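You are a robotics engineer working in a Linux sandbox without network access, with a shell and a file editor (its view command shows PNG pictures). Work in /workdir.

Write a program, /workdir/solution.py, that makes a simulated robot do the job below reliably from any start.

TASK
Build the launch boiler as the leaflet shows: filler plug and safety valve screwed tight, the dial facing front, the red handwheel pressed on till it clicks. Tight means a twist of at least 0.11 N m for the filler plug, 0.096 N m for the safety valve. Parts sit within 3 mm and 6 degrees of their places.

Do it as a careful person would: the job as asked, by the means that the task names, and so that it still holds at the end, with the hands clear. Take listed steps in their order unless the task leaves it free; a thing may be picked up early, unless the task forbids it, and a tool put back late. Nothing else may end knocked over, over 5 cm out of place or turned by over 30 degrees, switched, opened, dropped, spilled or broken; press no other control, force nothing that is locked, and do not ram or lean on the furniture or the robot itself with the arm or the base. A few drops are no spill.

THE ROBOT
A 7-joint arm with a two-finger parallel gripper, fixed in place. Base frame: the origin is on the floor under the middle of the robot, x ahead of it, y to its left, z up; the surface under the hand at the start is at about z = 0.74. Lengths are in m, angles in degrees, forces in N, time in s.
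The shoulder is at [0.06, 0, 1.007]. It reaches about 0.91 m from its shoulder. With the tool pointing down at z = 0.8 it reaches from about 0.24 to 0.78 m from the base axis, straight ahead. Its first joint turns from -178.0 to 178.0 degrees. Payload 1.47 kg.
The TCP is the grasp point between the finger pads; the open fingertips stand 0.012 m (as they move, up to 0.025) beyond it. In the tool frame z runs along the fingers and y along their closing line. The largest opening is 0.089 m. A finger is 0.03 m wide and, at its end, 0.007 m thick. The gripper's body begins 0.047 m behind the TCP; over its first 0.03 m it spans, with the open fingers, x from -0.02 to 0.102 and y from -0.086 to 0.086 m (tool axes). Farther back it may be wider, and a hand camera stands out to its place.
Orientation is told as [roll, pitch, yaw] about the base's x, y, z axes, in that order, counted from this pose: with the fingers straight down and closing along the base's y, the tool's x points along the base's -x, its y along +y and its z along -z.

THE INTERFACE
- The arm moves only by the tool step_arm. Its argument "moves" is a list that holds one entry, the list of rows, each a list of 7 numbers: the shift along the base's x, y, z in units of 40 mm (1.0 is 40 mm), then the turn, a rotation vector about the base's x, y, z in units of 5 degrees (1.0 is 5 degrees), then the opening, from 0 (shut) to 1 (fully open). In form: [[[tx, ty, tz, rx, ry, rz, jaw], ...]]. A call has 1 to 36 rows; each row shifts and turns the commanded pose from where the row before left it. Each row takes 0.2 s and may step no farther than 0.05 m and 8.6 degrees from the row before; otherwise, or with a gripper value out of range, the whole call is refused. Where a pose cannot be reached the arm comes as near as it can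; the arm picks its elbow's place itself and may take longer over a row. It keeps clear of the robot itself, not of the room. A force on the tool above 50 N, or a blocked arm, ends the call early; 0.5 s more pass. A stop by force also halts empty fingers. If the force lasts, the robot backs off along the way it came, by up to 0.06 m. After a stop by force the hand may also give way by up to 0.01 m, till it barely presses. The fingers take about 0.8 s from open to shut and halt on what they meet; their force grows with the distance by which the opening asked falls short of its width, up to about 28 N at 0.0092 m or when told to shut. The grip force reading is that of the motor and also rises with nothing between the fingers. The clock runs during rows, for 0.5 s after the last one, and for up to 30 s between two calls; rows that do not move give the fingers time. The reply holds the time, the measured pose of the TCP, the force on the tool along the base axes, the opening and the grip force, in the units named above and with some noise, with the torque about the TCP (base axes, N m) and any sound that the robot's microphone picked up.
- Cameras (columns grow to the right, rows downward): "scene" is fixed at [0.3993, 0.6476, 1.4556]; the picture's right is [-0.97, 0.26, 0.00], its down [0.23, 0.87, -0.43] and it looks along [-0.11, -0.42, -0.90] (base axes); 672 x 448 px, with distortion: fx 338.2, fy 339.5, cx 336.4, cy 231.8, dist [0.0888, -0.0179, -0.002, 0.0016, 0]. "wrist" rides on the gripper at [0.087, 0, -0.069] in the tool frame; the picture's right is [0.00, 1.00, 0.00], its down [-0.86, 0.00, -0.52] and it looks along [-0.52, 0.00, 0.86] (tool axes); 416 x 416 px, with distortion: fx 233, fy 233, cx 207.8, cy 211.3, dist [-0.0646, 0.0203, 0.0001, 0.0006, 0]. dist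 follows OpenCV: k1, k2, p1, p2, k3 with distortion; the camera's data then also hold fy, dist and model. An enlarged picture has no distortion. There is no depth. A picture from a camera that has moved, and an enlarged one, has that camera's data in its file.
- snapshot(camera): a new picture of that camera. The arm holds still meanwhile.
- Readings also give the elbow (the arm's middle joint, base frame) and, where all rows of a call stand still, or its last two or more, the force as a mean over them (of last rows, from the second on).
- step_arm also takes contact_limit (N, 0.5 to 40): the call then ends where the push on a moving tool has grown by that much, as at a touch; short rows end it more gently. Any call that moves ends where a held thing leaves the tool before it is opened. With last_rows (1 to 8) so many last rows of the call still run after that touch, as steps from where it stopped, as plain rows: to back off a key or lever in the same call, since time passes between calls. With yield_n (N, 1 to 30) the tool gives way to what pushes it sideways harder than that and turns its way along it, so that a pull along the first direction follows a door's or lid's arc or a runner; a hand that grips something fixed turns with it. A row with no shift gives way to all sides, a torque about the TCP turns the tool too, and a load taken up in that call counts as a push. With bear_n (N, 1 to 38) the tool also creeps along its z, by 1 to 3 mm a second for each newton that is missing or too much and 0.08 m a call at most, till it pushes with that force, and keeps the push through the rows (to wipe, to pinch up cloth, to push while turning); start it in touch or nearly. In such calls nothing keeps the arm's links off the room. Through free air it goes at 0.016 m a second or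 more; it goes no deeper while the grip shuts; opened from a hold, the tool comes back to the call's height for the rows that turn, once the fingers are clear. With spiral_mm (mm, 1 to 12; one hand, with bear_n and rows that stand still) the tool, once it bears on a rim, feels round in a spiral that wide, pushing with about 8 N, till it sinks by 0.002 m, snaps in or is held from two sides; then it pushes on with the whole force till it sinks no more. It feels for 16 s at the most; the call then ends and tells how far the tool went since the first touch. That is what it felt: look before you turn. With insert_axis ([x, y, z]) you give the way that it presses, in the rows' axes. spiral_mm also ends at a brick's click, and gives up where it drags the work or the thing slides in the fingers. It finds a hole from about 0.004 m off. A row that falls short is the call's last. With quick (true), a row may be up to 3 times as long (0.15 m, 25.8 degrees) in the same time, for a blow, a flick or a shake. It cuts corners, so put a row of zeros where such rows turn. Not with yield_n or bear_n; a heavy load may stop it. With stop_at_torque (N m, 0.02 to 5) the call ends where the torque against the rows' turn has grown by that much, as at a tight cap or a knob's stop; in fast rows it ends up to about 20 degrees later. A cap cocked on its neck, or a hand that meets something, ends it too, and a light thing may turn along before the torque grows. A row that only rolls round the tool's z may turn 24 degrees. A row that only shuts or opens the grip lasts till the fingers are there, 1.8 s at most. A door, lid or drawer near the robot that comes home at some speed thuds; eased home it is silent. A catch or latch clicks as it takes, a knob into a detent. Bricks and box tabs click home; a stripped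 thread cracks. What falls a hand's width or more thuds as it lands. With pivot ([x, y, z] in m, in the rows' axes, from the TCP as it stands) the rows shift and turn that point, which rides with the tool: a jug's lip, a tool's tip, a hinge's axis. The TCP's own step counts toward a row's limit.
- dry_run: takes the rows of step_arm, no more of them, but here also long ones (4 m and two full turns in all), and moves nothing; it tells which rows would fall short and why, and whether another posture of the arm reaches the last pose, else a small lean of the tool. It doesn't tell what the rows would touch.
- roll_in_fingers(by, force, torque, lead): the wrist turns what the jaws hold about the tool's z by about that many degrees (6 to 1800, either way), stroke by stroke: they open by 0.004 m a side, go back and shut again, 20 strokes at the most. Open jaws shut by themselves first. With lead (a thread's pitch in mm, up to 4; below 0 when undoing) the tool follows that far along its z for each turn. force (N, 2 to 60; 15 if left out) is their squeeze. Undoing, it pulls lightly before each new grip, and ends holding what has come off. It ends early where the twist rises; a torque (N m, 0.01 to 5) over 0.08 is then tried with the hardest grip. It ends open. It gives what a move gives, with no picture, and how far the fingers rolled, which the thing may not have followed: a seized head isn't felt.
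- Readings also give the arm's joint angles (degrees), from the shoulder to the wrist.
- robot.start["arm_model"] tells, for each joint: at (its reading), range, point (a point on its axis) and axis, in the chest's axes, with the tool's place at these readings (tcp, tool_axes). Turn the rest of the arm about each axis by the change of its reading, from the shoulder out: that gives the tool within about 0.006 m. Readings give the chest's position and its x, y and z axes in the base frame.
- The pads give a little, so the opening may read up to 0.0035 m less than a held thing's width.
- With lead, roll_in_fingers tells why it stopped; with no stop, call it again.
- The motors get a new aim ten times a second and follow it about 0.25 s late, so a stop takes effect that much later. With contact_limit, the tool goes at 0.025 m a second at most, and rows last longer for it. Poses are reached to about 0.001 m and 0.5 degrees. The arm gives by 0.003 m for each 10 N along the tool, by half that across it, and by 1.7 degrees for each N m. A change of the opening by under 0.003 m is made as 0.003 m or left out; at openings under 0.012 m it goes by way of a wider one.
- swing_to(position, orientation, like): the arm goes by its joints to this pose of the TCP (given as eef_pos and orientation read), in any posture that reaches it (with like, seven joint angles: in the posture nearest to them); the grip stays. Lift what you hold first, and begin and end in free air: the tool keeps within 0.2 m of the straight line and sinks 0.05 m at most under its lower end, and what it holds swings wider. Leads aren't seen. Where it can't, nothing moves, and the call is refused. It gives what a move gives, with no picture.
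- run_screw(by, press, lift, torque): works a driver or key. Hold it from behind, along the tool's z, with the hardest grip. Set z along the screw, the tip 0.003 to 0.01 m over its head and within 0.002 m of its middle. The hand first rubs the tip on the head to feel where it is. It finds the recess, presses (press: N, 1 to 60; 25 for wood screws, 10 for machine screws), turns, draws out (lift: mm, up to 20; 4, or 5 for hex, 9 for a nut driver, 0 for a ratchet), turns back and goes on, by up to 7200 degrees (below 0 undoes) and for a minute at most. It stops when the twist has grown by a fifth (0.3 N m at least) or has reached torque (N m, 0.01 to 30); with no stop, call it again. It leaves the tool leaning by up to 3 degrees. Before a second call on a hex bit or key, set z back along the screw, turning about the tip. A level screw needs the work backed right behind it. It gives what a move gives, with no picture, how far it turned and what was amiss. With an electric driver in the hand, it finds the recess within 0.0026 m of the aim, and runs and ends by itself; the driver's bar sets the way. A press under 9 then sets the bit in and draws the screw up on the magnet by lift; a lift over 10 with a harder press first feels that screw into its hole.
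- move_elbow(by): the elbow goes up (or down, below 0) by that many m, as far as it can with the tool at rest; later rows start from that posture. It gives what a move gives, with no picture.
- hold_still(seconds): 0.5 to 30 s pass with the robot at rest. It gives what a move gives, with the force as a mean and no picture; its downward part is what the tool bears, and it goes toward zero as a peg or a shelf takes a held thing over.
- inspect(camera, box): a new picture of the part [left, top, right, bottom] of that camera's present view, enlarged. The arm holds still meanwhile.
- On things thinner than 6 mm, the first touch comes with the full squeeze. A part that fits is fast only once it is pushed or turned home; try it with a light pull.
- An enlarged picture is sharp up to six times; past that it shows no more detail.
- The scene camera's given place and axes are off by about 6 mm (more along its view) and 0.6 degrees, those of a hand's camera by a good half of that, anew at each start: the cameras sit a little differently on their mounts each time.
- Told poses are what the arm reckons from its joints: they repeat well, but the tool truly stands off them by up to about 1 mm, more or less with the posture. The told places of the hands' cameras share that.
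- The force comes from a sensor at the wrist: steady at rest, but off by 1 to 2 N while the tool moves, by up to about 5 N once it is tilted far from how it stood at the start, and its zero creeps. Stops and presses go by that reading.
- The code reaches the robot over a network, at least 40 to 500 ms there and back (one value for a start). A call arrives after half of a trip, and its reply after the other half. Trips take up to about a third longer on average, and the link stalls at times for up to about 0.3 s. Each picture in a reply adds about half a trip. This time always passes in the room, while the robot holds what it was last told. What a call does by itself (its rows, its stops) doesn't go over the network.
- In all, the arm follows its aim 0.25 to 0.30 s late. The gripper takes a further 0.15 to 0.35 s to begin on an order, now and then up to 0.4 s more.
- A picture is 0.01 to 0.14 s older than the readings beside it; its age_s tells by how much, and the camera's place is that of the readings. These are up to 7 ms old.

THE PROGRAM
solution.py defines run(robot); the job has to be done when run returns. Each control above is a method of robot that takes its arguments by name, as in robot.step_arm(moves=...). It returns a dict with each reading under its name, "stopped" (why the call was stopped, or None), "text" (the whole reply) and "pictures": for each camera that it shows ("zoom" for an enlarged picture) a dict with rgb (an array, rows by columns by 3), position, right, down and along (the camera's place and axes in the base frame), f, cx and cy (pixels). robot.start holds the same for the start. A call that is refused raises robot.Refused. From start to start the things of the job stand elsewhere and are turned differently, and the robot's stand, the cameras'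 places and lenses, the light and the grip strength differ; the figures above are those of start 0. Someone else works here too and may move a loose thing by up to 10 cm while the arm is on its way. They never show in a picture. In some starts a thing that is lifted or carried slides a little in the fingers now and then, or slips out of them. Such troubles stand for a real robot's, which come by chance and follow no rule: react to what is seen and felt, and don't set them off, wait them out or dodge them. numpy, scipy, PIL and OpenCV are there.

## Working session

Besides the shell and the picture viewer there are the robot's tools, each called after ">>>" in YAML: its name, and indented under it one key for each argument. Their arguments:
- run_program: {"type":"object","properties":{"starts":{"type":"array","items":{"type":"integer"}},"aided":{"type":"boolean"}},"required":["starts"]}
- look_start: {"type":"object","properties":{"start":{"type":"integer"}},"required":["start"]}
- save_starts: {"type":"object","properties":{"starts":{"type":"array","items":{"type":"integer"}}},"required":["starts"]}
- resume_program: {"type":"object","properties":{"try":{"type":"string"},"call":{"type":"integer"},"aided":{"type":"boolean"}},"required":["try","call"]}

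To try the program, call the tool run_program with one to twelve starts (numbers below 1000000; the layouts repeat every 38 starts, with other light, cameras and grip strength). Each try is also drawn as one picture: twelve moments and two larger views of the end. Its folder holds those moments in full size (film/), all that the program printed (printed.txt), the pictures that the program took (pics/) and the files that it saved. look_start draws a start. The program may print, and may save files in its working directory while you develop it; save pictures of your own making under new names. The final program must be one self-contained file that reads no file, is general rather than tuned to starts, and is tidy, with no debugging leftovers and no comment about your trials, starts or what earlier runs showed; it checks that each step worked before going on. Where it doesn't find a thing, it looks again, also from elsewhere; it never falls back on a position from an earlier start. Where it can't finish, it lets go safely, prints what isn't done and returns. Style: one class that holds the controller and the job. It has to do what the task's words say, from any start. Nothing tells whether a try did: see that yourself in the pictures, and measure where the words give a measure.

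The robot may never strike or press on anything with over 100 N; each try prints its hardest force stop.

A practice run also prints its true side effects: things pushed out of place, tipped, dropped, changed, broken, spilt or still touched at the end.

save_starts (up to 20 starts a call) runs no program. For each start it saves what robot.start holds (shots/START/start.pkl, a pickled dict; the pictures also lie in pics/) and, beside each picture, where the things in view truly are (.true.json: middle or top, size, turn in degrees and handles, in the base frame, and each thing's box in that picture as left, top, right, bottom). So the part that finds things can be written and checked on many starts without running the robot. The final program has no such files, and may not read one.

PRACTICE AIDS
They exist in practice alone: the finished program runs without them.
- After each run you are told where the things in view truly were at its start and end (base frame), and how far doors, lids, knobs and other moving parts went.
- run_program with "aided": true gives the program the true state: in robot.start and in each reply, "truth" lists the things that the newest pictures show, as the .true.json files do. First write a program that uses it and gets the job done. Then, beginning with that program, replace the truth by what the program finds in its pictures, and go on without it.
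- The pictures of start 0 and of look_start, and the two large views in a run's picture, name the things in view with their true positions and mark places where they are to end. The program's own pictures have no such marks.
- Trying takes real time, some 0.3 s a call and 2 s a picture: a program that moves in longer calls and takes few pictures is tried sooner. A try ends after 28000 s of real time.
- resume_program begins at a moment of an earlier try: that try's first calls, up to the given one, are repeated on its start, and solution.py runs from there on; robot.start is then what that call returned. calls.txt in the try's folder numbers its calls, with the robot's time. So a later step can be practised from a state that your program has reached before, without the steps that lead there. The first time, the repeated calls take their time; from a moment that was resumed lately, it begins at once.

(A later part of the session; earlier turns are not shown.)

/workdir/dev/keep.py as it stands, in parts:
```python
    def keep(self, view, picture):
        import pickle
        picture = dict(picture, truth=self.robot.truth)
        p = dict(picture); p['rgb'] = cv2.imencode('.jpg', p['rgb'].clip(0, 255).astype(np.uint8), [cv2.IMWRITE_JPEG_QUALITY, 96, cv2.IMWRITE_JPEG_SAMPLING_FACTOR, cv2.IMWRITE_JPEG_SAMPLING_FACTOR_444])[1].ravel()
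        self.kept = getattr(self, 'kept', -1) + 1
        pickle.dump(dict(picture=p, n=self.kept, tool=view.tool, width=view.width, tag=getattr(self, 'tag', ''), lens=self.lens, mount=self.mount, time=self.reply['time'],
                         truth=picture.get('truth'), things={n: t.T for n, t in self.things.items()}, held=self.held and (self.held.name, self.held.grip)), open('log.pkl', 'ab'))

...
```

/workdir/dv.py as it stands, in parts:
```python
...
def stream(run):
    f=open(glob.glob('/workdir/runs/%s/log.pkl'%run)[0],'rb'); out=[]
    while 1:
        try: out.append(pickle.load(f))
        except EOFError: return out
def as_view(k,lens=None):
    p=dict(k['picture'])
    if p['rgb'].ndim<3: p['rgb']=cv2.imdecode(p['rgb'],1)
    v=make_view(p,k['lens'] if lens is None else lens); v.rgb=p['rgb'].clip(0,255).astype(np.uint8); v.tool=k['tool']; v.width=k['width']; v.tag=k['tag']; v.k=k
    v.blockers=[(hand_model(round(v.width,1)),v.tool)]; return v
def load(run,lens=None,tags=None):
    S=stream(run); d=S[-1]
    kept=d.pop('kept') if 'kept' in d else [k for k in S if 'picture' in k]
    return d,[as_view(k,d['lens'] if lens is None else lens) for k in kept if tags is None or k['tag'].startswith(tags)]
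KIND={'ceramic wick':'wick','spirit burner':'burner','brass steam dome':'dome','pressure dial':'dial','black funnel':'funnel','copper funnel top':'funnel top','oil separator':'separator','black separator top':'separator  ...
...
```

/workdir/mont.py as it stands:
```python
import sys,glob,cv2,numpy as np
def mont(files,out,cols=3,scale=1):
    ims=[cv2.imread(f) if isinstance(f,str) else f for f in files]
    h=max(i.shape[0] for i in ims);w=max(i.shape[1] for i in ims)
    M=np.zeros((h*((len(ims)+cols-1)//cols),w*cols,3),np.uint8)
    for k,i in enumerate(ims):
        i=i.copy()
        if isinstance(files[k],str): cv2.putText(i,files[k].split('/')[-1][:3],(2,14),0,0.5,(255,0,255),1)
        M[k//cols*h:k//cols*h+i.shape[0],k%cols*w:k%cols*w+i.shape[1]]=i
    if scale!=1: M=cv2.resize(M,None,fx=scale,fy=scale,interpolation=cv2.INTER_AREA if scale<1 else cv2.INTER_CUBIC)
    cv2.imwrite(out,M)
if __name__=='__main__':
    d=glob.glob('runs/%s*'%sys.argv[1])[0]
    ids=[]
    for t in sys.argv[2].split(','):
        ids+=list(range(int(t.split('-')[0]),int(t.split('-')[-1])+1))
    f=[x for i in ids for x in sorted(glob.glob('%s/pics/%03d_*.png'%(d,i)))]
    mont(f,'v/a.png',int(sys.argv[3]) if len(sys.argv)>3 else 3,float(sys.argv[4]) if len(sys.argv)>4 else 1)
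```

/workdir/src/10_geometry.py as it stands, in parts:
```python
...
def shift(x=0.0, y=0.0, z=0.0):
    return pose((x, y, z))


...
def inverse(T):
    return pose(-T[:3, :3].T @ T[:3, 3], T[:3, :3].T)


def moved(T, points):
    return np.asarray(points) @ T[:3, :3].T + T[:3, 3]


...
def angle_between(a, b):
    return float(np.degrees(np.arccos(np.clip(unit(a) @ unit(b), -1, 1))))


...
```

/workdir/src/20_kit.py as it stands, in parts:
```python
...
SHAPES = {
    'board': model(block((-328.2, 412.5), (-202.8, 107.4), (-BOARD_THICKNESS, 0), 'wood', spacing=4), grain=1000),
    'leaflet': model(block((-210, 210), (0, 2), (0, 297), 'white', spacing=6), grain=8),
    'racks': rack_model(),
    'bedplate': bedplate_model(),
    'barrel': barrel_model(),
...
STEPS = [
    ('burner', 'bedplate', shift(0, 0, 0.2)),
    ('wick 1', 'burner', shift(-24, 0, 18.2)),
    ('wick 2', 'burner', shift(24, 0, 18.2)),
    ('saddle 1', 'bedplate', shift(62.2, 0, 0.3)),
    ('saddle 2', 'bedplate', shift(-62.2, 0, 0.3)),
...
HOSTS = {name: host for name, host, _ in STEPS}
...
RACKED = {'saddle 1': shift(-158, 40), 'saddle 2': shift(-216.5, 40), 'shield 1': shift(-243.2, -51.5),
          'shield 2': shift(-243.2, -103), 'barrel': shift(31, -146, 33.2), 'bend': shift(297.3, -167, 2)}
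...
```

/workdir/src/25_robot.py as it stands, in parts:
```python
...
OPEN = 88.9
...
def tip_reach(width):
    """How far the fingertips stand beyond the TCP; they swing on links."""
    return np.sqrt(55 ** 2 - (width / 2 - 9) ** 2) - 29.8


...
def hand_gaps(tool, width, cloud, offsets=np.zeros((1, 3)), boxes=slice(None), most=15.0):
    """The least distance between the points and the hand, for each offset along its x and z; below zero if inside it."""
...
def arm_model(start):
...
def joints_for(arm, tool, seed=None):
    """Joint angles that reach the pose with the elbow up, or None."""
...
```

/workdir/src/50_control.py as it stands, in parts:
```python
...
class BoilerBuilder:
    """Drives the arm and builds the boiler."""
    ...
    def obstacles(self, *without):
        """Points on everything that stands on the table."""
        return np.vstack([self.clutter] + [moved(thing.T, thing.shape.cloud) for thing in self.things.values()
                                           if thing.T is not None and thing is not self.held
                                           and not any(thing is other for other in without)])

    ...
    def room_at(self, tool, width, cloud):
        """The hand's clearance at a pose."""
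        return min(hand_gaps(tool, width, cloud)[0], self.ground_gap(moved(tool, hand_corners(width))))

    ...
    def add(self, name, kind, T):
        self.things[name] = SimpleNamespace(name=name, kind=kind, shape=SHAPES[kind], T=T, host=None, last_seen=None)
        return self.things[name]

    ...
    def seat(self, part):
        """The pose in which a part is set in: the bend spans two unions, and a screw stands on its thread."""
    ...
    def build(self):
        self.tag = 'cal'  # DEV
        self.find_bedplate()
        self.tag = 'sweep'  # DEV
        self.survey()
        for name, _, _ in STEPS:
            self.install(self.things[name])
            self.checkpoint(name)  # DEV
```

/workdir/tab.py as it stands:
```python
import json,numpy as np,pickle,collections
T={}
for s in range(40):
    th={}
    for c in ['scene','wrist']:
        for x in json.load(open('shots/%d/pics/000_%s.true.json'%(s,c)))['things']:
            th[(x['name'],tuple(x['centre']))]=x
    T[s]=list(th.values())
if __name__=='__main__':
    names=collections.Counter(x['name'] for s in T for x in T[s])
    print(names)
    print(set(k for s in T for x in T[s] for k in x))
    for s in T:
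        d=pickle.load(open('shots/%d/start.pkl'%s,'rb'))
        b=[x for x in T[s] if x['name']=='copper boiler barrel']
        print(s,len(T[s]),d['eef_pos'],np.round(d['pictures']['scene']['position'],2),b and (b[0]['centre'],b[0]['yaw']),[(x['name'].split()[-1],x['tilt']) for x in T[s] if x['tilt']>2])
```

View /workdir/v/a.png

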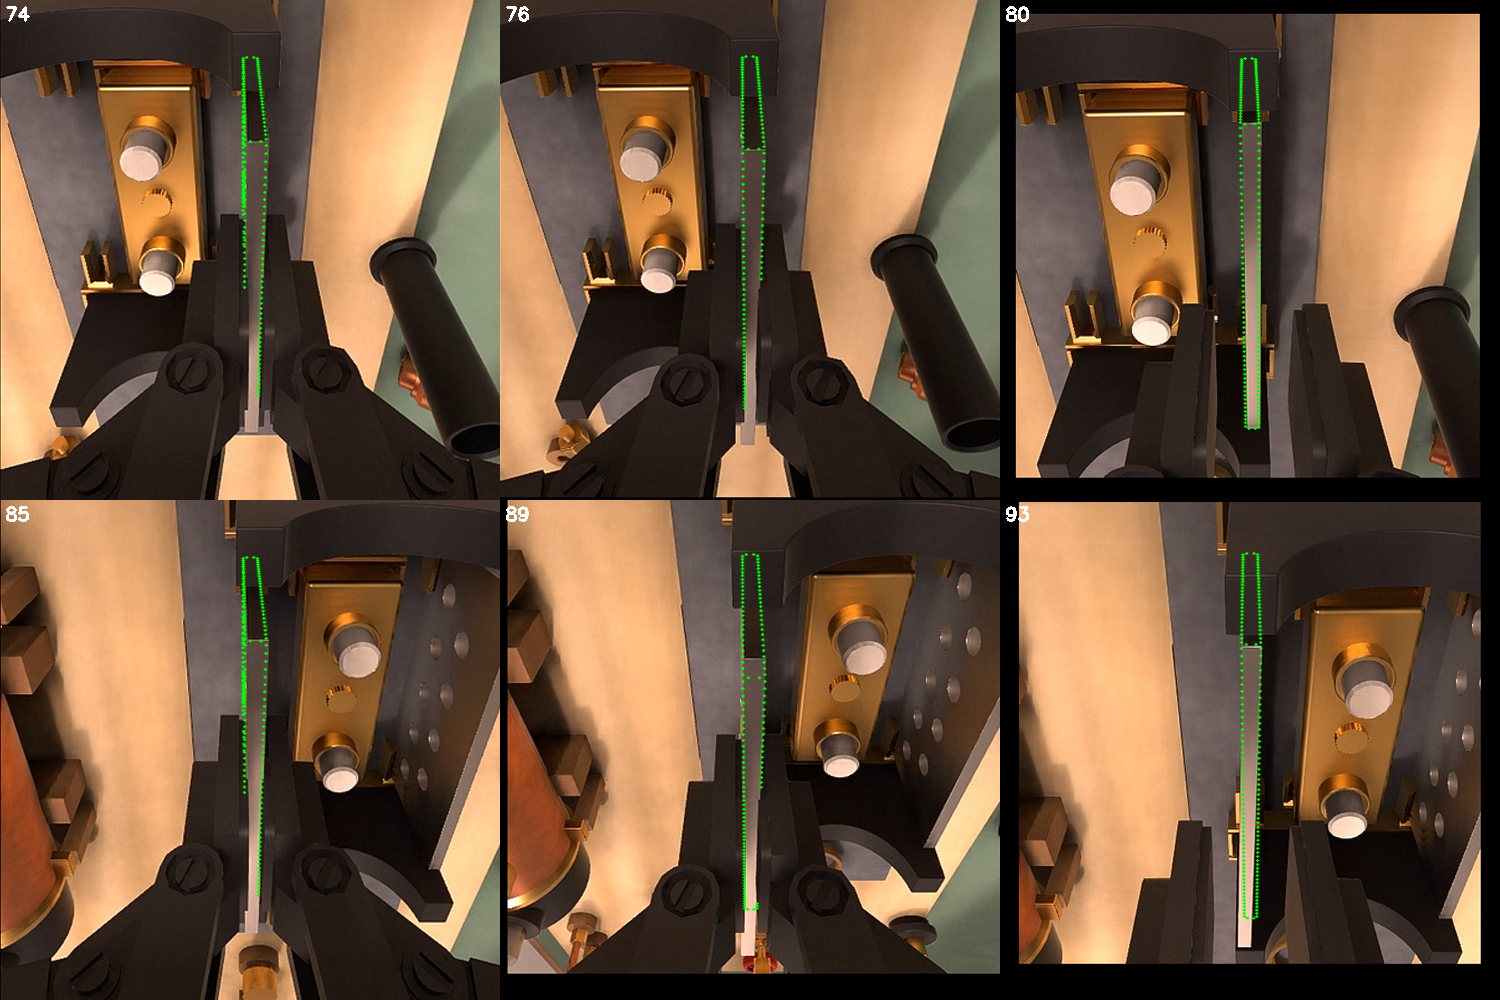

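```bash
cd /workdir && cat > t17.py <<'E'
from dv import *
KIND.update({'safety valve':'valve','red handwheel':'wheel'})
for run in sorted(glob.glob('runs/%s_*'%sys.argv[1])):
    S=[k for k in stream(run[5:]) if 'picture' in k]
    out=[];prev=None
    for k in S:
        if not k['held']: prev=None; continue
        name,grip=k['held']; kind=name.rstrip(' 12')
        if prev==name: continue
        prev=name
        T=k['tool']@grip; sh=SHAPES[kind]; c=moved(T,sh.middle)
        tr=[x for x in k['truth'] or [] if KIND.get(x['name'])==kind and 'centre' in x]
        if not tr: continue
        x=min(tr,key=lambda x:np.linalg.norm(np.array(x['centre'])*1000-c))
        e=np.array(x['centre'])*1000-c; et=e@k['tool'][:3,:3]
        t=angle_between(T[:3,2],Z); t=min(t,180-t); tt=x.get('tilt',0); tt=min(tt,180-tt)
        if np.linalg.norm(e)>1.8 or abs(t-tt)>1.6: out.append('%s p%d tool%s tilt %.0f/%.0f'%(name,k['n'],et.round(1),t,tt))
    print(run,*out,sep='\n   ')
E
python t17.py 018; python - <<'E'
import json,glob
for f in sorted(glob.glob('/workdir/shots/0/pics/*.true.json'))[:1]+sorted(glob.glob('/workdir/shots/0/*.true.json'))[:1]: print(open(f).read()[:700])
E
```

```text
runs/018_start0
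   wick 1 p37 tool[-0.5  1.   0.9] tilt 0/2
   wick 2 p44 tool[ 1.  -0.4  1.6] tilt 0/2
   saddle 2 p64 tool[2.6 0.6 0.4] tilt 0/0
   shield 1 p71 tool[-1.7  1.2  1.6] tilt 0/0
   dial p117 tool[-1.3  1.3  1.5] tilt 0/1
   separator p137 tool[-1.3  1.1  0.5] tilt 0/0
   bend p158 tool[ 1.2 -1.6  0. ] tilt 0/1
   funnel p176 tool[-0.9  0.9  1.7] tilt 1/1
runs/018_start2
   wick 1 p37 tool[ 1.7 -0.5  2. ] tilt 0/0
   wick 2 p44 tool[-0.1 -0.4  2.2] tilt 0/1
   saddle 2 p58 tool[1.7 0.9 1.1] tilt 1/0
   shield 1 p65 tool[1.1 1.2 1.1] tilt 0/0
   dome p113 tool[2.  0.1 1.1] tilt 0/0
   dial p122 tool[1.4 0.8 2.1] tilt 0/0
   separator p137 tool[1.5 1.  1.8] tilt 0/0
   separator top p144 tool[1.  1.2 2.2] tilt 0/0
   funnel top p169 tool[ 0.7 -0.3  2.1] tilt 0/1
runs/018_start20
   shield 2 p79 tool[-1.8  1.3  1.3] tilt 0/1
   barrel p86 tool[-1.2  1.1  1.7] tilt 0/1
   plug p93 tool[-0.8  1.5  1.3] tilt 0/2
   separator p141 tool[-0.4 -0.1  3.7] tilt 0/1
   separator top p148 tool[-0.2  1.8  1.1] tilt 0/1
   bend p155 tool[ 0.  -0.1  0.6] tilt 0/2
   funnel p166 tool[-0.5  0.7  1.7] tilt 0/1
runs/018_start23
   burner p37 tool[-0.7 -0.5  4.2] tilt 0/1
   saddle 2 p65 tool[-2.6  0.1  1.1] tilt 0/1
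   shield 2 p97 tool[-0.8 -1.3  5.9] tilt 0/0
   bend p170 tool[-0.4  0.9  0.1] tilt 0/2
runs/018_start25
   plug p106 tool[ 1.5 -0.5  1.2] tilt 0/1
   dial p131 tool[ 1.4 -0.5  1.2] tilt 0/1
   bend p160 tool[ 0.2 -0.7  0.6] tilt 0/5
runs/018_start33
   burner p30 tool[ 1.7 -0.5 -0. ] tilt 0/0
   wick 1 p37 tool[-1.7 -0.8  1. ] tilt 0/1
   saddle 2 p66 tool[-2.3 -0.3 -1.1] tilt 0/0
   plug p98 tool[ 0.7 -1.2  1.4] tilt 0/1
runs/018_start4
   wick 1 p44 tool[ 1.7 -1.   1.5] tilt 0/0
   wick 2 p53 tool[ 0.2 -0.7  1.6] tilt 0/2
   barrel p98 tool[ 2.3 -0.1  0.8] tilt 0/0
runs/018_start5
   wick 1 p37 tool[ 0.4 -0.6  0.7] tilt 0/2
   saddle 1 p51 tool[1.4 0.4 4.3] tilt 0/0
   saddle 2 p60 tool[ 1.7  0.6 -0.3] tilt 0/0
   funnel top p199 tool[ 0.7 -0.5  2. ] tilt 0/1
{"time_s": 0.0, "things": [{"name": "spirit burner", "centre": [0.067, 0.491, 0.764], "size": [0.084, 0.03, 0.025], "yaw": 10.0, "tilt": 0, "foot_top_z": [0.752, 0.777], "box": [445, 260, 489, 290]}, {"name": "ceramic wick", "centre": [-0.01, 0.638, 0.748], "size": [0.012, 0.012, 0.016], "yaw": -92.0, "tilt": 0, "foot_top_z": [0.74, 0.756], "box": [528, 333, 539, 340]}, {"name": "black boiler saddle", "centre": [0.253, 0.642, 0.781], "size": [0.012, 0.072, 0.058], "yaw": -45.0, "tilt": 0, "foot_top_z": [0.752, 0.81], "box": [398, 349, 427, 394]}, {"name": "pierced side shield", "centre": [0.092, 0.601, 0.777], "size": [0.1, 0.004, 0.05], "yaw": -45.0, "tilt": 0, "foot_top_z": [0.752, 0.802],
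```

```bash
cd /workdir && grep -h -E '^the |gone|travel:' runs/018_*/printed.txt | sed 's/^\[[^]]*\] //' | cut -c1-60 | sort | uniq -c | sort -rn | head -30; grep -o 'located [a-z ]*[12 ]*(.*moved [0-9.]*' runs/018_*/printed.txt | awk '$NF>4' | cut -c1-150; cat t12.py | head -50; awk '/done plug/{f=1} f' runs/018_start4/printed.txt | grep -v 'travel off' | cut -c1-200 | head -24
```

```text
      6 the fingers missed the valve
      6 the arm did not get there (no clear way)
      5 the valve was not found
      2 the separator top slipped out of the fingers
      1 travel: no clear way 7.700196548571049 [ 50.  28. -10. 102. 
      1 travel: no clear way 54.27008160902795 [  30.   25.   -7.  1
      1 travel: no clear way 54.26335001708378 [  3.  27.  23. 106. 
      1 travel: no clear way 54.18811247528034 [  29.   25.   -6.  1
      1 travel: no clear way 54.185103109608356 [  30.   25.   -7.  
      1 travel: no clear way 54.16320684436821 [  30.   25.   -7.  1
      1 travel: no clear way 53.970149238853274 [  29.   25.   -6.  
      1 travel: no clear way 298.7777131227562 [   5.   30.    1.   
      1 travel: no clear way 298.6906792206414 [   6.   30.   -0.   
      1 travel: no clear way 298.5745286939312 [   6.   30.    0.   
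      1 travel: no clear way 298.4806850533069 [   6.   30.   -0.   
      1 travel: no clear way 298.4622617517615 [   6.   30.   -0.   
      1 travel: no clear way 298.3776079637502 [   6.   30.   -0.   
      1 travel: no clear way 298.3323721077604 [   6.   30.   -0.   
      1 travel: no clear way 298.22841554656475 [   6.   30.   -1.  
      1 travel: no clear way 298.18775395912115 [   5.   30.    1.  
      1 travel: no clear way 298.09182338278936 [   5.   30.    1.  
      1 travel: no clear way 298.0333578711755 [   6.   30.   -1.   
      1 travel: no clear way 297.9761836491254 [   5.   30.    1.   
      1 travel: None 9.703357249420137 [ 27.   4.   9. 105.   7.  65
      1 travel: None 9.485992684223977 [ 67.   5. -22. 104.  11.  66
      1 travel: None 8.537486382188048 [ 87.  50. -15.  50.   4.  88
      1 travel: None 6.304703860889073 [ 86.  24.  -7. 110.   4.  46
      1 travel: None 5.4008883342118414 [ 84.  -6. -22. 128. -18.  7
      1 travel: None 4.162096982311797 [ 51.  51. -10.  62.   8.  68
      1 travel: None 25.032443379869804 [ 60.  15. -16.  94.  14.  6
runs/018_start0/printed.txt:located funnel (353.8 -102.0 1.3 | 0.3 79.3 -15.2) s0.89 i0.84 o0.10 moved 4.8
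runs/018_start23/printed.txt:located shield 1 (-244.0 -51.8 0.6 | 1.0 91.3 0.2) s0.89 i0.60 o0.60 moved 5.1
runs/018_start25/printed.txt:located dial (299.2 -23.3 1.0 | 1.2 13.4 -0.1) s0.87 i0.78 o0.09 moved 5.1
runs/018_start33/printed.txt:located valve (257.5 -119.8 9.2 | 89.8 95.9 5.7) s0.73 i0.76 o0.07 moved 6.0
runs/018_start33/printed.txt:located valve (3.2 0.2 97.7 | 2.0 97.6 -10.1) s0.41 i0.82 o0.30 moved 9.2
runs/018_start5/printed.txt:located funnel top (216.1 -137.5 7.8 | 63.3 -106.0 19.4) s0.96 i0.91 o0.01 moved 5.9
from dv import *
for _f in ['src/50_control.py']: exec(compile(open(_f).read()+open('dev/keep.py').read(),_f,'exec'))
def builder(s):
    d=stream('013_start%d'%s)[-1]; det=pickle.load(open('det_%d.pkl'%s,'rb'))
    b=BoilerBuilder.__new__(BoilerBuilder); b.arm=arm_model(d['start']); b.things={}; b.held=None; b.clutter=np.zeros((0,3)); b.table=d['table']
    B=det['B']; b.add('board','board',B); b.add('bedplate','bedplate',d['things']['bedplate']); b.add('leaflet','leaflet',det['L']); b.add('racks','racks',B)
    for name,_,_ in STEPS: b.add(name,name.rstrip(' 12'),B@RACKED[name] if name in RACKED else None)
    for k,T in det['F']: next(t for t in b.things.values() if t.kind==k and t.T is None).T=T
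    return b
if __name__=='__main__':
  for s in [int(a) for a in sys.argv[1:]]:
    b=builder(s); out=[]; t0=time.time()
    for name,host,seat in STEPS:
        p=b.things[name]; o=''; t=time.time()
        try:
            for _ in range(4):
                if p.T is None: raise Setback('none')
                plan=b.plan(p,b.things[host].T@seat); o+=' %s%.1f/%.0f'%('' if plan.final else 'via ',plan.cost,plan.pitch)
                p.T=plan.goal
                if plan.final: break
                R=pose(rotation=p.T[:3,:3]); p.T=b.resting(p,moved(p.T,p.shape.middle)*(1,1,0)+Z*(b.table+12),swing(R[:3,2],Z)@R if R[2,2]>.9 else R)
        except Setback as e: o+=' FAIL'; 
        p.T=b.things[host].T@seat; p.built=True
        if 'via' in o or 'FAIL' in o or plan.cost>3 or time.time()-t>3: out.append('%s%s (%.0fs)'%(name,o,time.time()-t))
    print(s,'t%.0f'%(time.time()-t0),' | '.join(out),flush=True)
[540 989s p109] == done plug cpu 75
[546 1010s p112] located valve (201.7 -84.8 8.4 | 90.0 17.6 107.6) s0.84 i0.93 o0.06 moved 1.4
[546 1010s p112] plan valve via cost 1.9 pitch 90 w15 open 28/28 tip [-2.5  0.   0.5] lean 0 0
[550 1029s p113] hover (201.8 -85.2 8.4 | 89.8 17.7 108.0) s0.82 last 0.82
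[557 1040s p113] grip w9.1 of 15.2 16.6 [-0.1 -0.8  9. ] [-0.2  0.4]
the fingers missed the valve
[566 1064s p116] located valve (202.5 -82.3 8.4 | 89.9 17.0 106.9) s0.84 i0.92 o0.05 moved 2.8
[566 1064s p116] plan valve via cost 2.1 pitch 90 w15 open 28/28 tip [-2.5  0.   0.5] lean 0 0
[570 1082s p117] hover (202.6 -82.6 8.3 | 89.8 17.0 106.5) s0.83 last 0.82
[575 1090s p117] grip w11.5 of 15.2 18.3 [-1.5 -0.5  7.8] [-0.3  0.1]
[576 1091s p117] stopped: stopped in row 5: the held thing left the tool; the commanded pose is now the measured one [-0.2  0.1  0.3]
the valve slipped out of the fingers
[593 1118s p120] found valve (202.7 -82.0 7.1 | 88.1 16.2 106.1) s0.61 i0.90 o0.06
[599 1138s p123] located valve (202.4 -81.6 8.4 | 89.9 16.1 106.2) s0.83 i0.92 o0.05 moved 0.7
[599 1138s p123] plan valve via cost 2.0 pitch 90 w15 open 28/28 tip [-2.5  0.   0.5] lean 0 0
[603 1158s p124] hover (202.6 -82.0 8.1 | 89.8 16.2 106.5) s0.82 last 0.79
[608 1165s p124] grip w10.8 of 15.2 17.4 [-1.1 -0.3  8.5] [-0.2  0.1]
the fingers missed the valve
[617 1189s p127] located valve (203.1 -76.9 8.5 | 89.9 12.9 -77.3) s0.84 i0.92 o0.04 moved 4.0
[617 1189s p127] plan valve via cost 2.2 pitch 90 w15 open 28/28 tip [-2.5  0.   0.5] lean 0 0
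[621 1208s p128] hover (203.3 -77.3 8.3 | 89.7 12.9 -77.7) s0.83 last 0.84
[625 1215s p128] grip w10.8 of 15.2 15.8 [-1.1 -0.8  8.4] [-0.   0.2]
the fingers missed the valve
[630 1224s p129] gone valve s0.26 i0.32 o0.31
```

```bash
cd /workdir && grep -h -B3 -A4 'slipped out' runs/01[4-8]_*/printed.txt | grep -v 'travel off' | grep -E 'located|grip|stopped|slipped|found|heard|in hand' | sed 's/; the commanded pose is now the measured one//' | cut -c1-130 | head -70;  awk '/gone valve/{f=1} f' runs/018_start4/printed.txt | grep -v 'travel off' | cut -c1-200 | head -16
```

```text
[88 158s p29] grip w30.0 of 30.0 28.0 [ 0.3 -0.5 -0.1] [0.7 0.4]
[91 162s p29] stopped: stopped in row 4: the held thing left the tool [ 0.  -0.2 -0.2]
the burner slipped out of the fingers
[106 188s p32] found burner (-124.9 -191.4 1.0 | 1.7 -2.1 69.5) s0.62 i0.57 o0.02
[112 209s p35] located burner (-125.0 -191.2 0.7 | 0.4 39.0 69.4) s0.86 i0.91 o0.03 moved 0.6
[122 233s p36] grip w30.0 of 30.0 27.9 [ 0.1 -0.6  0.1] [0.1 0.2]
[125 239s p36] stopped: stopped in row 12: the held thing left the tool [ 0.  -0.4 -0.1]
the burner slipped out of the fingers
[142 269s p39] found burner (-73.9 -83.0 7.1 | 9.5 -90.9 -149.4) s0.66 i0.69 o0.03
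[148 291s p42] located burner (-74.0 -82.7 7.2 | 10.2 -91.2 -149.2) s0.87 i0.91 o0.05 moved 0.2
[782 1691s p143] grip w15.7 of 16.0 27.5 [-0.1  0.1  0.8] [ 0.1 -0.3]
[785 1696s p143] stopped: stopped in row 8: the held thing left the tool [-0.1 -0.5  0.6]
the separator top slipped out of the fingers
[802 1725s p146] found separator top (245.7 -58.9 0.8 | 0.6 -78.0 42.6) s0.72 i0.90 o0.20
[808 1746s p149] located separator top (244.7 -59.7 0.4 | 0.3 42.2 45.4) s0.84 i0.93 o0.10 moved 1.3
[208 400s p50] grip w11.9 of 12.0 27.0 [ 0.  -1.1  0.6] [ 0.1 -0. ]
[211 406s p50] stopped: stopped in row 9: the held thing left the tool [-0.8 -0.5  0.3]
the saddle 1 slipped out of the fingers
[227 430s p53] found saddle (-107.2 36.4 6.3 | 81.9 -180.0 175.9) s0.84 i0.71 o0.12
[233 450s p56] located saddle 1 (-107.1 35.7 6.5 | 81.4 -180.0 -179.4) s0.93 i0.93 o0.11 moved 0.9
[91 175s p29] grip w30.0 of 30.0 27.2 [0.1 0.3 0.4] [ 0.5 -0.8]
[94 184s p29] stopped: stopped in row 25: the held thing left the tool [0.2 0.3 0.3]
the burner slipped out of the fingers
[111 216s p32] found burner (-82.3 -63.9 13.6 | 18.9 -104.8 69.5) s0.67 i0.74 o0.07
[117 239s p35] located burner (-82.0 -63.8 13.4 | 18.6 -108.0 69.7) s0.89 i0.81 o0.09 moved 0.3
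[575 1090s p117] grip w11.5 of 15.2 18.3 [-1.5 -0.5  7.8] [-0.3  0.1]
[576 1091s p117] stopped: stopped in row 5: the held thing left the tool [-0.2  0.1  0.3]
the valve slipped out of the fingers
[593 1118s p120] found valve (202.7 -82.0 7.1 | 88.1 16.2 106.1) s0.61 i0.90 o0.06
[599 1138s p123] located valve (202.4 -81.6 8.4 | 89.9 16.1 106.2) s0.83 i0.92 o0.05 moved 0.7
[443 844s p92] grip w22.1 of 22.0 27.8 [0.5 0.5 0.4] [-0.2  0.5]
[445 847s p92] stopped: stopped in row 3: the held thing left the tool [ 0.4 -0.1 -0.3]
the plug slipped out of the fingers
[460 873s p95] found plug (-129.9 -139.8 -0.4 | 4.1 -5.4 50.0) s0.84 i0.69 o0.06
[466 892s p98] located plug (-129.8 -140.1 0.6 | 2.1 21.1 45.3) s0.88 i0.94 o0.08 moved 1.0
[812 1717s p161] heard  thud
stopped in row 7: the held thing left the tool
[812 1717s p161] stopped: stopped in row 7: the held thing left the tool [ 0.4 -0.3 -0.5]
the separator top slipped out of the fingers
[828 1739s p164] found separator top (135.1 177.8 -2.7 | 38.6 -107.6 33.7) s0.63 i0.88 o0.24
[833 1753s p167] located separator top (135.2 177.1 -2.9 | 38.3 -105.1 38.1) s0.89 i0.91 o0.25 moved 0.8
[630 1224s p129] gone valve s0.26 i0.32 o0.31
[647 1254s p132] found valve (202.0 -69.7 7.5 | 88.9 15.1 105.0) s0.59 i0.90 o0.03
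[653 1275s p135] located valve (201.9 -69.4 7.9 | 89.8 15.1 105.4) s0.82 i0.92 o0.03 moved 0.4
[653 1275s p135] plan valve final cost 5.9 pitch 52 w15 open 21/28 tip [4.7 0.  8.9] lean 37 52
[654 1280s p135] travel: no clear way 54.26335001708378 [  3.  27.  23. 106. -36.  45. -99.] 0
[656 1283s p135] travel: no clear way 298.18775395912115 [   5.   30.    1.   60.   23.  119. -138.] 0
[658 1286s p135] travel: no clear way 298.7777131227562 [   5.   30.    1.   60.   23.  120. -138.] 0
the arm did not get there (no clear way)
[665 1309s p138] located valve (201.7 -69.4 8.2 | 89.8 15.1 104.7) s0.81 i0.92 o0.03 moved 0.4
[665 1309s p138] plan valve final cost 5.8 pitch 52 w15 open 21/28 tip [4.7 0.  8.9] lean 37 52
[666 1313s p138] travel: no clear way 54.185103109608356 [  30.   25.   -7.  108.  -17.   39. -111.] 0
[668 1317s p138] travel: no clear way 298.22841554656475 [   6.   30.   -1.   60.   24.  119. -138.] 0
[670 1319s p138] travel: no clear way 298.0333578711755 [   6.   30.   -1.   60.   24.  119. -138.] 0
the arm did not get there (no clear way)
[677 1342s p141] located valve (201.9 -69.4 8.1 | 89.9 15.1 105.1) s0.81 i0.92 o0.03 moved 0.2
[677 1342s p141] plan valve final cost 5.8 pitch 52 w15 open 21/28 tip [4.7 0.  8.9] lean 37 52
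```

```bash
cd /workdir && cat > off.py <<'E'
from dv import *
exec(compile(open('src/50_control.py').read()+open('dev/keep.py').read(),'src/50_control.py','exec'))
class Fake: calls=0; truth=None
def blank(d):
    b=BoilerBuilder.__new__(BoilerBuilder); b.arm=arm_model(d['start']); b.things={}; b.held=None; b.clutter=np.zeros((0,3)); b.table=d['table']
    b.lens=d['lens']; b.mount=d['mount']; b.robot=Fake(); b.reply={'time':0}; b.width=b.opening=OPEN
    b.say=lambda *a: print(*a)
    return b
def at(run,n):
    S=stream(run); d=S[-1]; b=blank(d); k=next(k for k in S if k.get('n')==n)
    done=[c for c in S[:[id(x) for x in S].index(id(k))] if 'checkpoint' in c]
    for name,T in k['things'].items():
        t=b.add(name,name.rstrip(' 12'),T)
        if name in [c['checkpoint'] for c in done]: t.host=HOSTS[name]
    b.wood=next(c for c in S if 'checkpoint' in c)['state']['wood']
    b.tool=b.aim=k['tool']; b.width=b.opening=k['width']; b.joints=joints_for(b.arm,b.tool)
    if k['held']: b.held=b.things[k['held'][0]]; b.held.grip=k['held'][1]
    b.S={x['n']:x for x in S if 'picture' in x}; b.view=lambda n: as_view(b.S[n],d['lens'])
    return b
def builder(s):
    d=stream('013_start%d'%s)[-1]; det=pickle.load(open('det_%d.pkl'%s,'rb')); b=blank(d)
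    B=det['B']; b.add('board','board',B); b.add('bedplate','bedplate',d['things']['bedplate']); b.add('leaflet','leaflet',det['L']); b.add('racks','racks',B)
    for name,_,_ in STEPS: b.add(name,name.rstrip(' 12'),B@RACKED[name] if name in RACKED else None)
    for k,T in det['F']: next(t for t in b.things.values() if t.kind==k and t.T is None).T=T
    return b
E
cat > t18.py <<'E'
from off import *
b=at('018_start4',138); part=b.things['valve']
plan=b.plan(part,b.seat(part)); print(plan.cost,plan.pitch,plan.opening)
tool = plan.start @ inverse(plan.grip)
own = moved(inverse(tool), moved(plan.start, part.shape.cloud))
back = shift(z=max(-70, min(own[:, 2].min() - tip_reach(plan.opening) - 10, -25)))
goal=tool@back; print(back[2,3], joints_for(b.arm,goal))
cloud=b.obstacles()
for w in (21,41):
    print([round(b.room_at(shift(z=z)@goal,w,cloud),1) for z in range(0,100,10)])
    print([round(b.room_at(tool@shift(z=-z),w,b.obstacles(part)),1) for z in range(0,60,5)])
for n,t in b.things.items():
    if t.T is not None: print(n, hand_gaps(goal,41,moved(t.T,t.shape.cloud))[0].round(1),end='; ')
E
python t18.py
```

```text
5.895156404247869 52.5 21.2
-27.800588173439973 None
[np.float64(11.3), np.float64(15.0), np.float64(15.0), np.float64(15.0), np.float64(15.0), np.float64(15.0), np.float64(15.0), np.float64(15.0), np.float64(15.0), np.float64(15.0)]
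[np.float64(1.9), np.float64(1.9), np.float64(1.9), np.float64(4.7), np.float64(7.2), np.float64(10.1), np.float64(12.9), np.float64(15.0), np.float64(15.0), np.float64(15.0), np.float64(15.0), np.float64(15.0)]
[np.float64(12.2), np.float64(15.0), np.float64(15.0), np.float64(15.0), np.float64(15.0), np.float64(15.0), np.float64(15.0), np.float64(15.0), np.float64(15.0), np.float64(15.0)]
[np.float64(-2.0), np.float64(-0.5), np.float64(2.1), np.float64(5.0), np.float64(7.8), np.float64(10.8), np.float64(13.6), np.float64(15.0), np.float64(15.0), np.float64(15.0), np.float64(15.0), np.float64(15.0)]
board 15.0; bedplate 15.0; leaflet 15.0; racks 12.2; burner 15.0; wick 1 15.0; wick 2 15.0; saddle 1 15.0; saddle 2 15.0; shield 1 15.0; shield 2 15.0; barrel 15.0; plug 15.0; valve 15.0; dome 15.0; dial 15.0; wheel 15.0; separator 15.0; separator top 15.0; bend 15.0; funnel 15.0; funnel top 15.0; 
```

```bash
cd /workdir && cat > t19.py <<'E'
from dv import *
from tab import T as TT
for run in sorted(glob.glob('runs/%s_*'%sys.argv[1])):
    s=int(run.split('start')[1])
    S=[k for k in stream(run[5:]) if 'picture' in k and k['truth']]
    first={}
    t0=TT[s%38]
    out=[]
    seen=set()
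    for k in S:
        if k['tag'] not in ('cal','sweep','burner'): break
        for x in k['truth']:
            if 'centre' not in x: continue
            c=[y for y in t0 if y['name']==x['name']]
            if not c: continue
            d=min(np.linalg.norm(np.subtract(y['centre'],x['centre'])) for y in c)*1000
            if d>4 and x['name'] not in seen and not (k['tag']=='burner' and 'burner' in x['name']): seen.add(x['name']); out.append('%s %.0f at p%d t%.0f'%(x['name'],d,k['n'],k['time']))
    print(run,out)
E
python t19.py 018; grep -c 'slipped out' runs/018_*/printed.txt
```

```text
runs/018_start0 []
runs/018_start2 []
runs/018_start20 []
runs/018_start23 []
runs/018_start25 []
runs/018_start33 []
runs/018_start4 []
runs/018_start5 []
runs/018_start0/printed.txt:1
runs/018_start2/printed.txt:0
runs/018_start20/printed.txt:1
runs/018_start23/printed.txt:1
runs/018_start25/printed.txt:0
runs/018_start33/printed.txt:0
runs/018_start4/printed.txt:1
runs/018_start5/printed.txt:2
```

```bash
cd /workdir && for s in 0 2 5 20 23 25; do echo == $s; awk '/done dial/{f=1} /done wheel/{f=0} f' runs/018_start$s/printed.txt | grep -E 'plan|lower|press|heard|in hand' | sed -E 's/lower .* ([^ ]+ [^ ]+ [^ ]+ [^ ]+ [^ ]+ [^ ]+)$/lower \1/' | cut -c1-220 | head -9; done
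```

```text
== 0
[635 1378s p122] plan wheel final cost 1.8 pitch 0 w32 open 45/45 tip [-8.   0.  -0.5] lean 1 0
[648 1415s p124] in hand s0.84 (0.2 -0.0 0.2 | -0.5 0.1 0.0) slid s0.84 (0.3 -0.0 0.2 | -0.5 0.4 0.0) i0.87 o0.00 
[665 1440s p125] lower 0.4,-0.1,3.8:0.2,1.0,0.5 0.2,-0.1,2.9:0.4,0.2,2.5 0.3,-0.0,2.8:0.1,-0.3,4.6 0.3,-0.0,2.8:0.0,-0.4,4.6 0.3,-0.0,2.8:0.1,-0.3,4.6 0.3,0.1,2.8:0.1,-0.4,4.5
[666 1442s p125] press 12 2.305044885224106 [-1.  -1.9 11.2] False
[667 1445s p125] press 18 -5.208767837357527 [-1.7 -2.3 13.7] False
[668 1447s p125] press 25 -23.108767837357618 [-4.3 -4.2 21.6] False
[669 1450s p125] press 33 -35.30876783735755 [-5.5 -6.9 32.5] False
[676 1465s p126] in hand s0.40 (0.0 -0.1 0.0 | -0.0 0.0 -0.0) slid s0.61 (-0.4 0.0 -4.7 | 0.0 -10.8 0.0) i0.00 o0.00 SLID
[679 1469s p128] in hand s0.56 (-0.0 0.1 -0.0 | 0.0 0.0 -0.0) slid s0.56 (0.0 0.1 -0.3 | 0.0 -0.9 -0.0) i0.00 o0.01 
== 2
[665 1324s p127] plan wheel final cost 1.8 pitch 0 w32 open 45/45 tip [-10.    0.   -0.5] lean 1 0
[681 1361s p129] in hand s0.76 (0.0 0.0 0.1 | 0.1 0.6 -0.0) slid s0.80 (-0.2 0.1 0.3 | 0.0 0.7 -0.0) i0.85 o0.00 
[699 1384s p130] lower 0.8,0.7,6.2:0.2,-0.1,-0.3 0.7,0.9,4.9:0.2,-0.2,1.9 0.8,1.0,4.8:0.1,-0.3,3.4 0.9,1.1,4.8:-0.3,-0.7,4.9 0.9,1.1,4.8:-0.3,-0.8,4.8 0.8,0.9,4.7:0.1,0.4,4.7
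[700 1386s p130] press 12 4.508876481029574 [-0.4 -1.1 10.8] False
[701 1388s p130] press 18 0.8715922029508647 [-1.8 -2.  15.2] False
[702 1391s p130] press 25 -19.046819551643352 [ 0.1 -1.5 15.5] False
[703 1393s p130] heard  snap
[703 1393s p130] press 33 -33.146819551643375 [-3.8 -6.2 31.2] True
== 5
[708 1521s p143] plan wheel final cost 1.6 pitch 0 w32 open 45/45 tip [ 0.   0.  -0.5] lean 0 0
[722 1552s p145] in hand s0.80 (0.1 0.0 0.1 | -0.4 -0.0 -0.0) slid s0.80 (0.0 0.0 0.2 | -0.4 -0.1 -0.0) i0.96 o0.00 
[725 1556s p147] in hand s0.81 (0.0 -0.0 0.0 | -0.2 -0.0 -0.0) slid s0.81 (0.1 -0.0 -0.1 | -0.3 0.0 -0.0) i0.96 o0.00 
[739 1576s p148] lower -0.6,-0.1,5.4:0.2,0.1,-0.2 -0.4,0.0,4.3:-0.1,0.0,0.5 -0.2,0.4,4.2:-0.2,-0.5,3.3 -0.2,0.3,4.1:0.2,0.2,4.1 -0.1,0.4,4.1:-0.7,-0.8,4.6 -0.1,0.4,4.1:-0.7,-0.7,4.7
[740 1578s p148] press 12 3.8759546597694907 [-2.2 -2.9 12.3] False
[741 1580s p148] press 18 -6.623507120630961 [-1.9 -1.1 13.5] False
[742 1583s p148] heard  snap
[742 1583s p148] press 25 -22.925783421446113 [-2.2 -1.6 14.5] True
== 20
[663 1458s p131] plan wheel final cost 2.0 pitch 22 w32 open 45/45 tip [-13.5   0.    3.3] lean 7 22
[677 1497s p133] in hand s0.85 (0.4 0.0 0.1 | 0.0 -0.4 0.0) slid s0.90 (0.6 0.1 -0.9 | -0.1 -2.2 -0.0) i0.83 o0.02 
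[699 1529s p134] lower 1.0,-1.0,5.5:0.8,-0.2,0.7 1.2,-1.1,3.4:0.3,-0.2,0.4 1.5,-0.9,3.2:-0.6,-0.5,3.9 1.3,-0.9,3.2:0.4,-0.9,5.1 1.3,-0.9,3.1:0.1,0.1,5.1 1.3,-0.9,3.1:0.0,-0.1,5.3
[700 1531s p134] press 12 2.409444419069928 [-2.  -1.9 12. ] False
[701 1534s p134] press 18 -0.08391523351031083 [-4.  -3.6 17.8] False
[702 1536s p134] heard  snap
[702 1536s p134] press 25 -14.183915233510334 [-4.9 -4.8 18.5] True
== 23
[827 1937s p145] plan wheel final cost 2.0 pitch 30 w32 open 45/45 tip [-11.4   0.    4.8] lean 4 30
[844 1984s p147] in hand s0.83 (-0.2 0.1 -0.1 | 0.1 0.0 0.0) slid s0.92 (-0.1 0.1 -1.6 | 0.3 -1.7 0.0) i0.83 o0.04 SLID
[847 1988s p149] in hand s0.90 (0.0 0.0 -0.0 | 0.2 -0.0 0.0) slid s0.91 (-0.0 -0.0 -0.0 | 0.2 -0.7 0.0) i0.85 o0.04 
[862 2013s p150] lower -0.4,0.2,6.4:0.4,0.0,0.2 -0.1,0.4,4.7:0.0,0.1,1.7 0.3,0.4,4.6:-0.3,-0.5,4.5 0.3,0.4,4.5:-0.2,0.1,4.5 0.3,0.4,4.5:-0.2,-0.3,4.6 0.0,0.2,4.5:0.3,0.4,4.2
[863 2016s p150] press 12 4.196982348570032 [-1.4 -1.4 11.6] False
[864 2018s p150] heard  snap
[864 2018s p150] press 18 2.5051937695640163 [-4.9 -4.3 18.7] True
== 25
[662 1310s p136] plan wheel final cost 1.6 pitch 0 w32 open 45/45 tip [ 0.   0.  -0.5] lean 0 0
[678 1350s p138] in hand s0.82 (0.1 0.1 0.1 | -0.2 0.1 -0.0) slid s0.84 (-0.2 0.1 0.5 | -0.1 0.3 -0.0) i0.89 o0.00 
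[692 1369s p139] lower -0.3,-0.1,5.7:-0.7,0.6,-0.5 -0.1,0.1,3.9:-0.7,-0.3,-0.3 -0.1,0.2,3.7:0.1,-0.4,3.0 -0.3,0.2,3.7:-0.3,-0.3,2.9 0.0,0.5,3.7:-1.0,-1.0,4.4 0.0,0.3,3.6:-0.2,0.5,5.6
[693 1371s p139] press 12 3.4736228039045045 [-1.7 -1.5 11.5] False
[694 1373s p139] press 18 -6.626377196095518 [-2.6 -2.7 13.1] False
[695 1375s p139] heard  snap
[695 1375s p139] press 25 -29.626524031834606 [-2.6 -1.8 14. ] True
```

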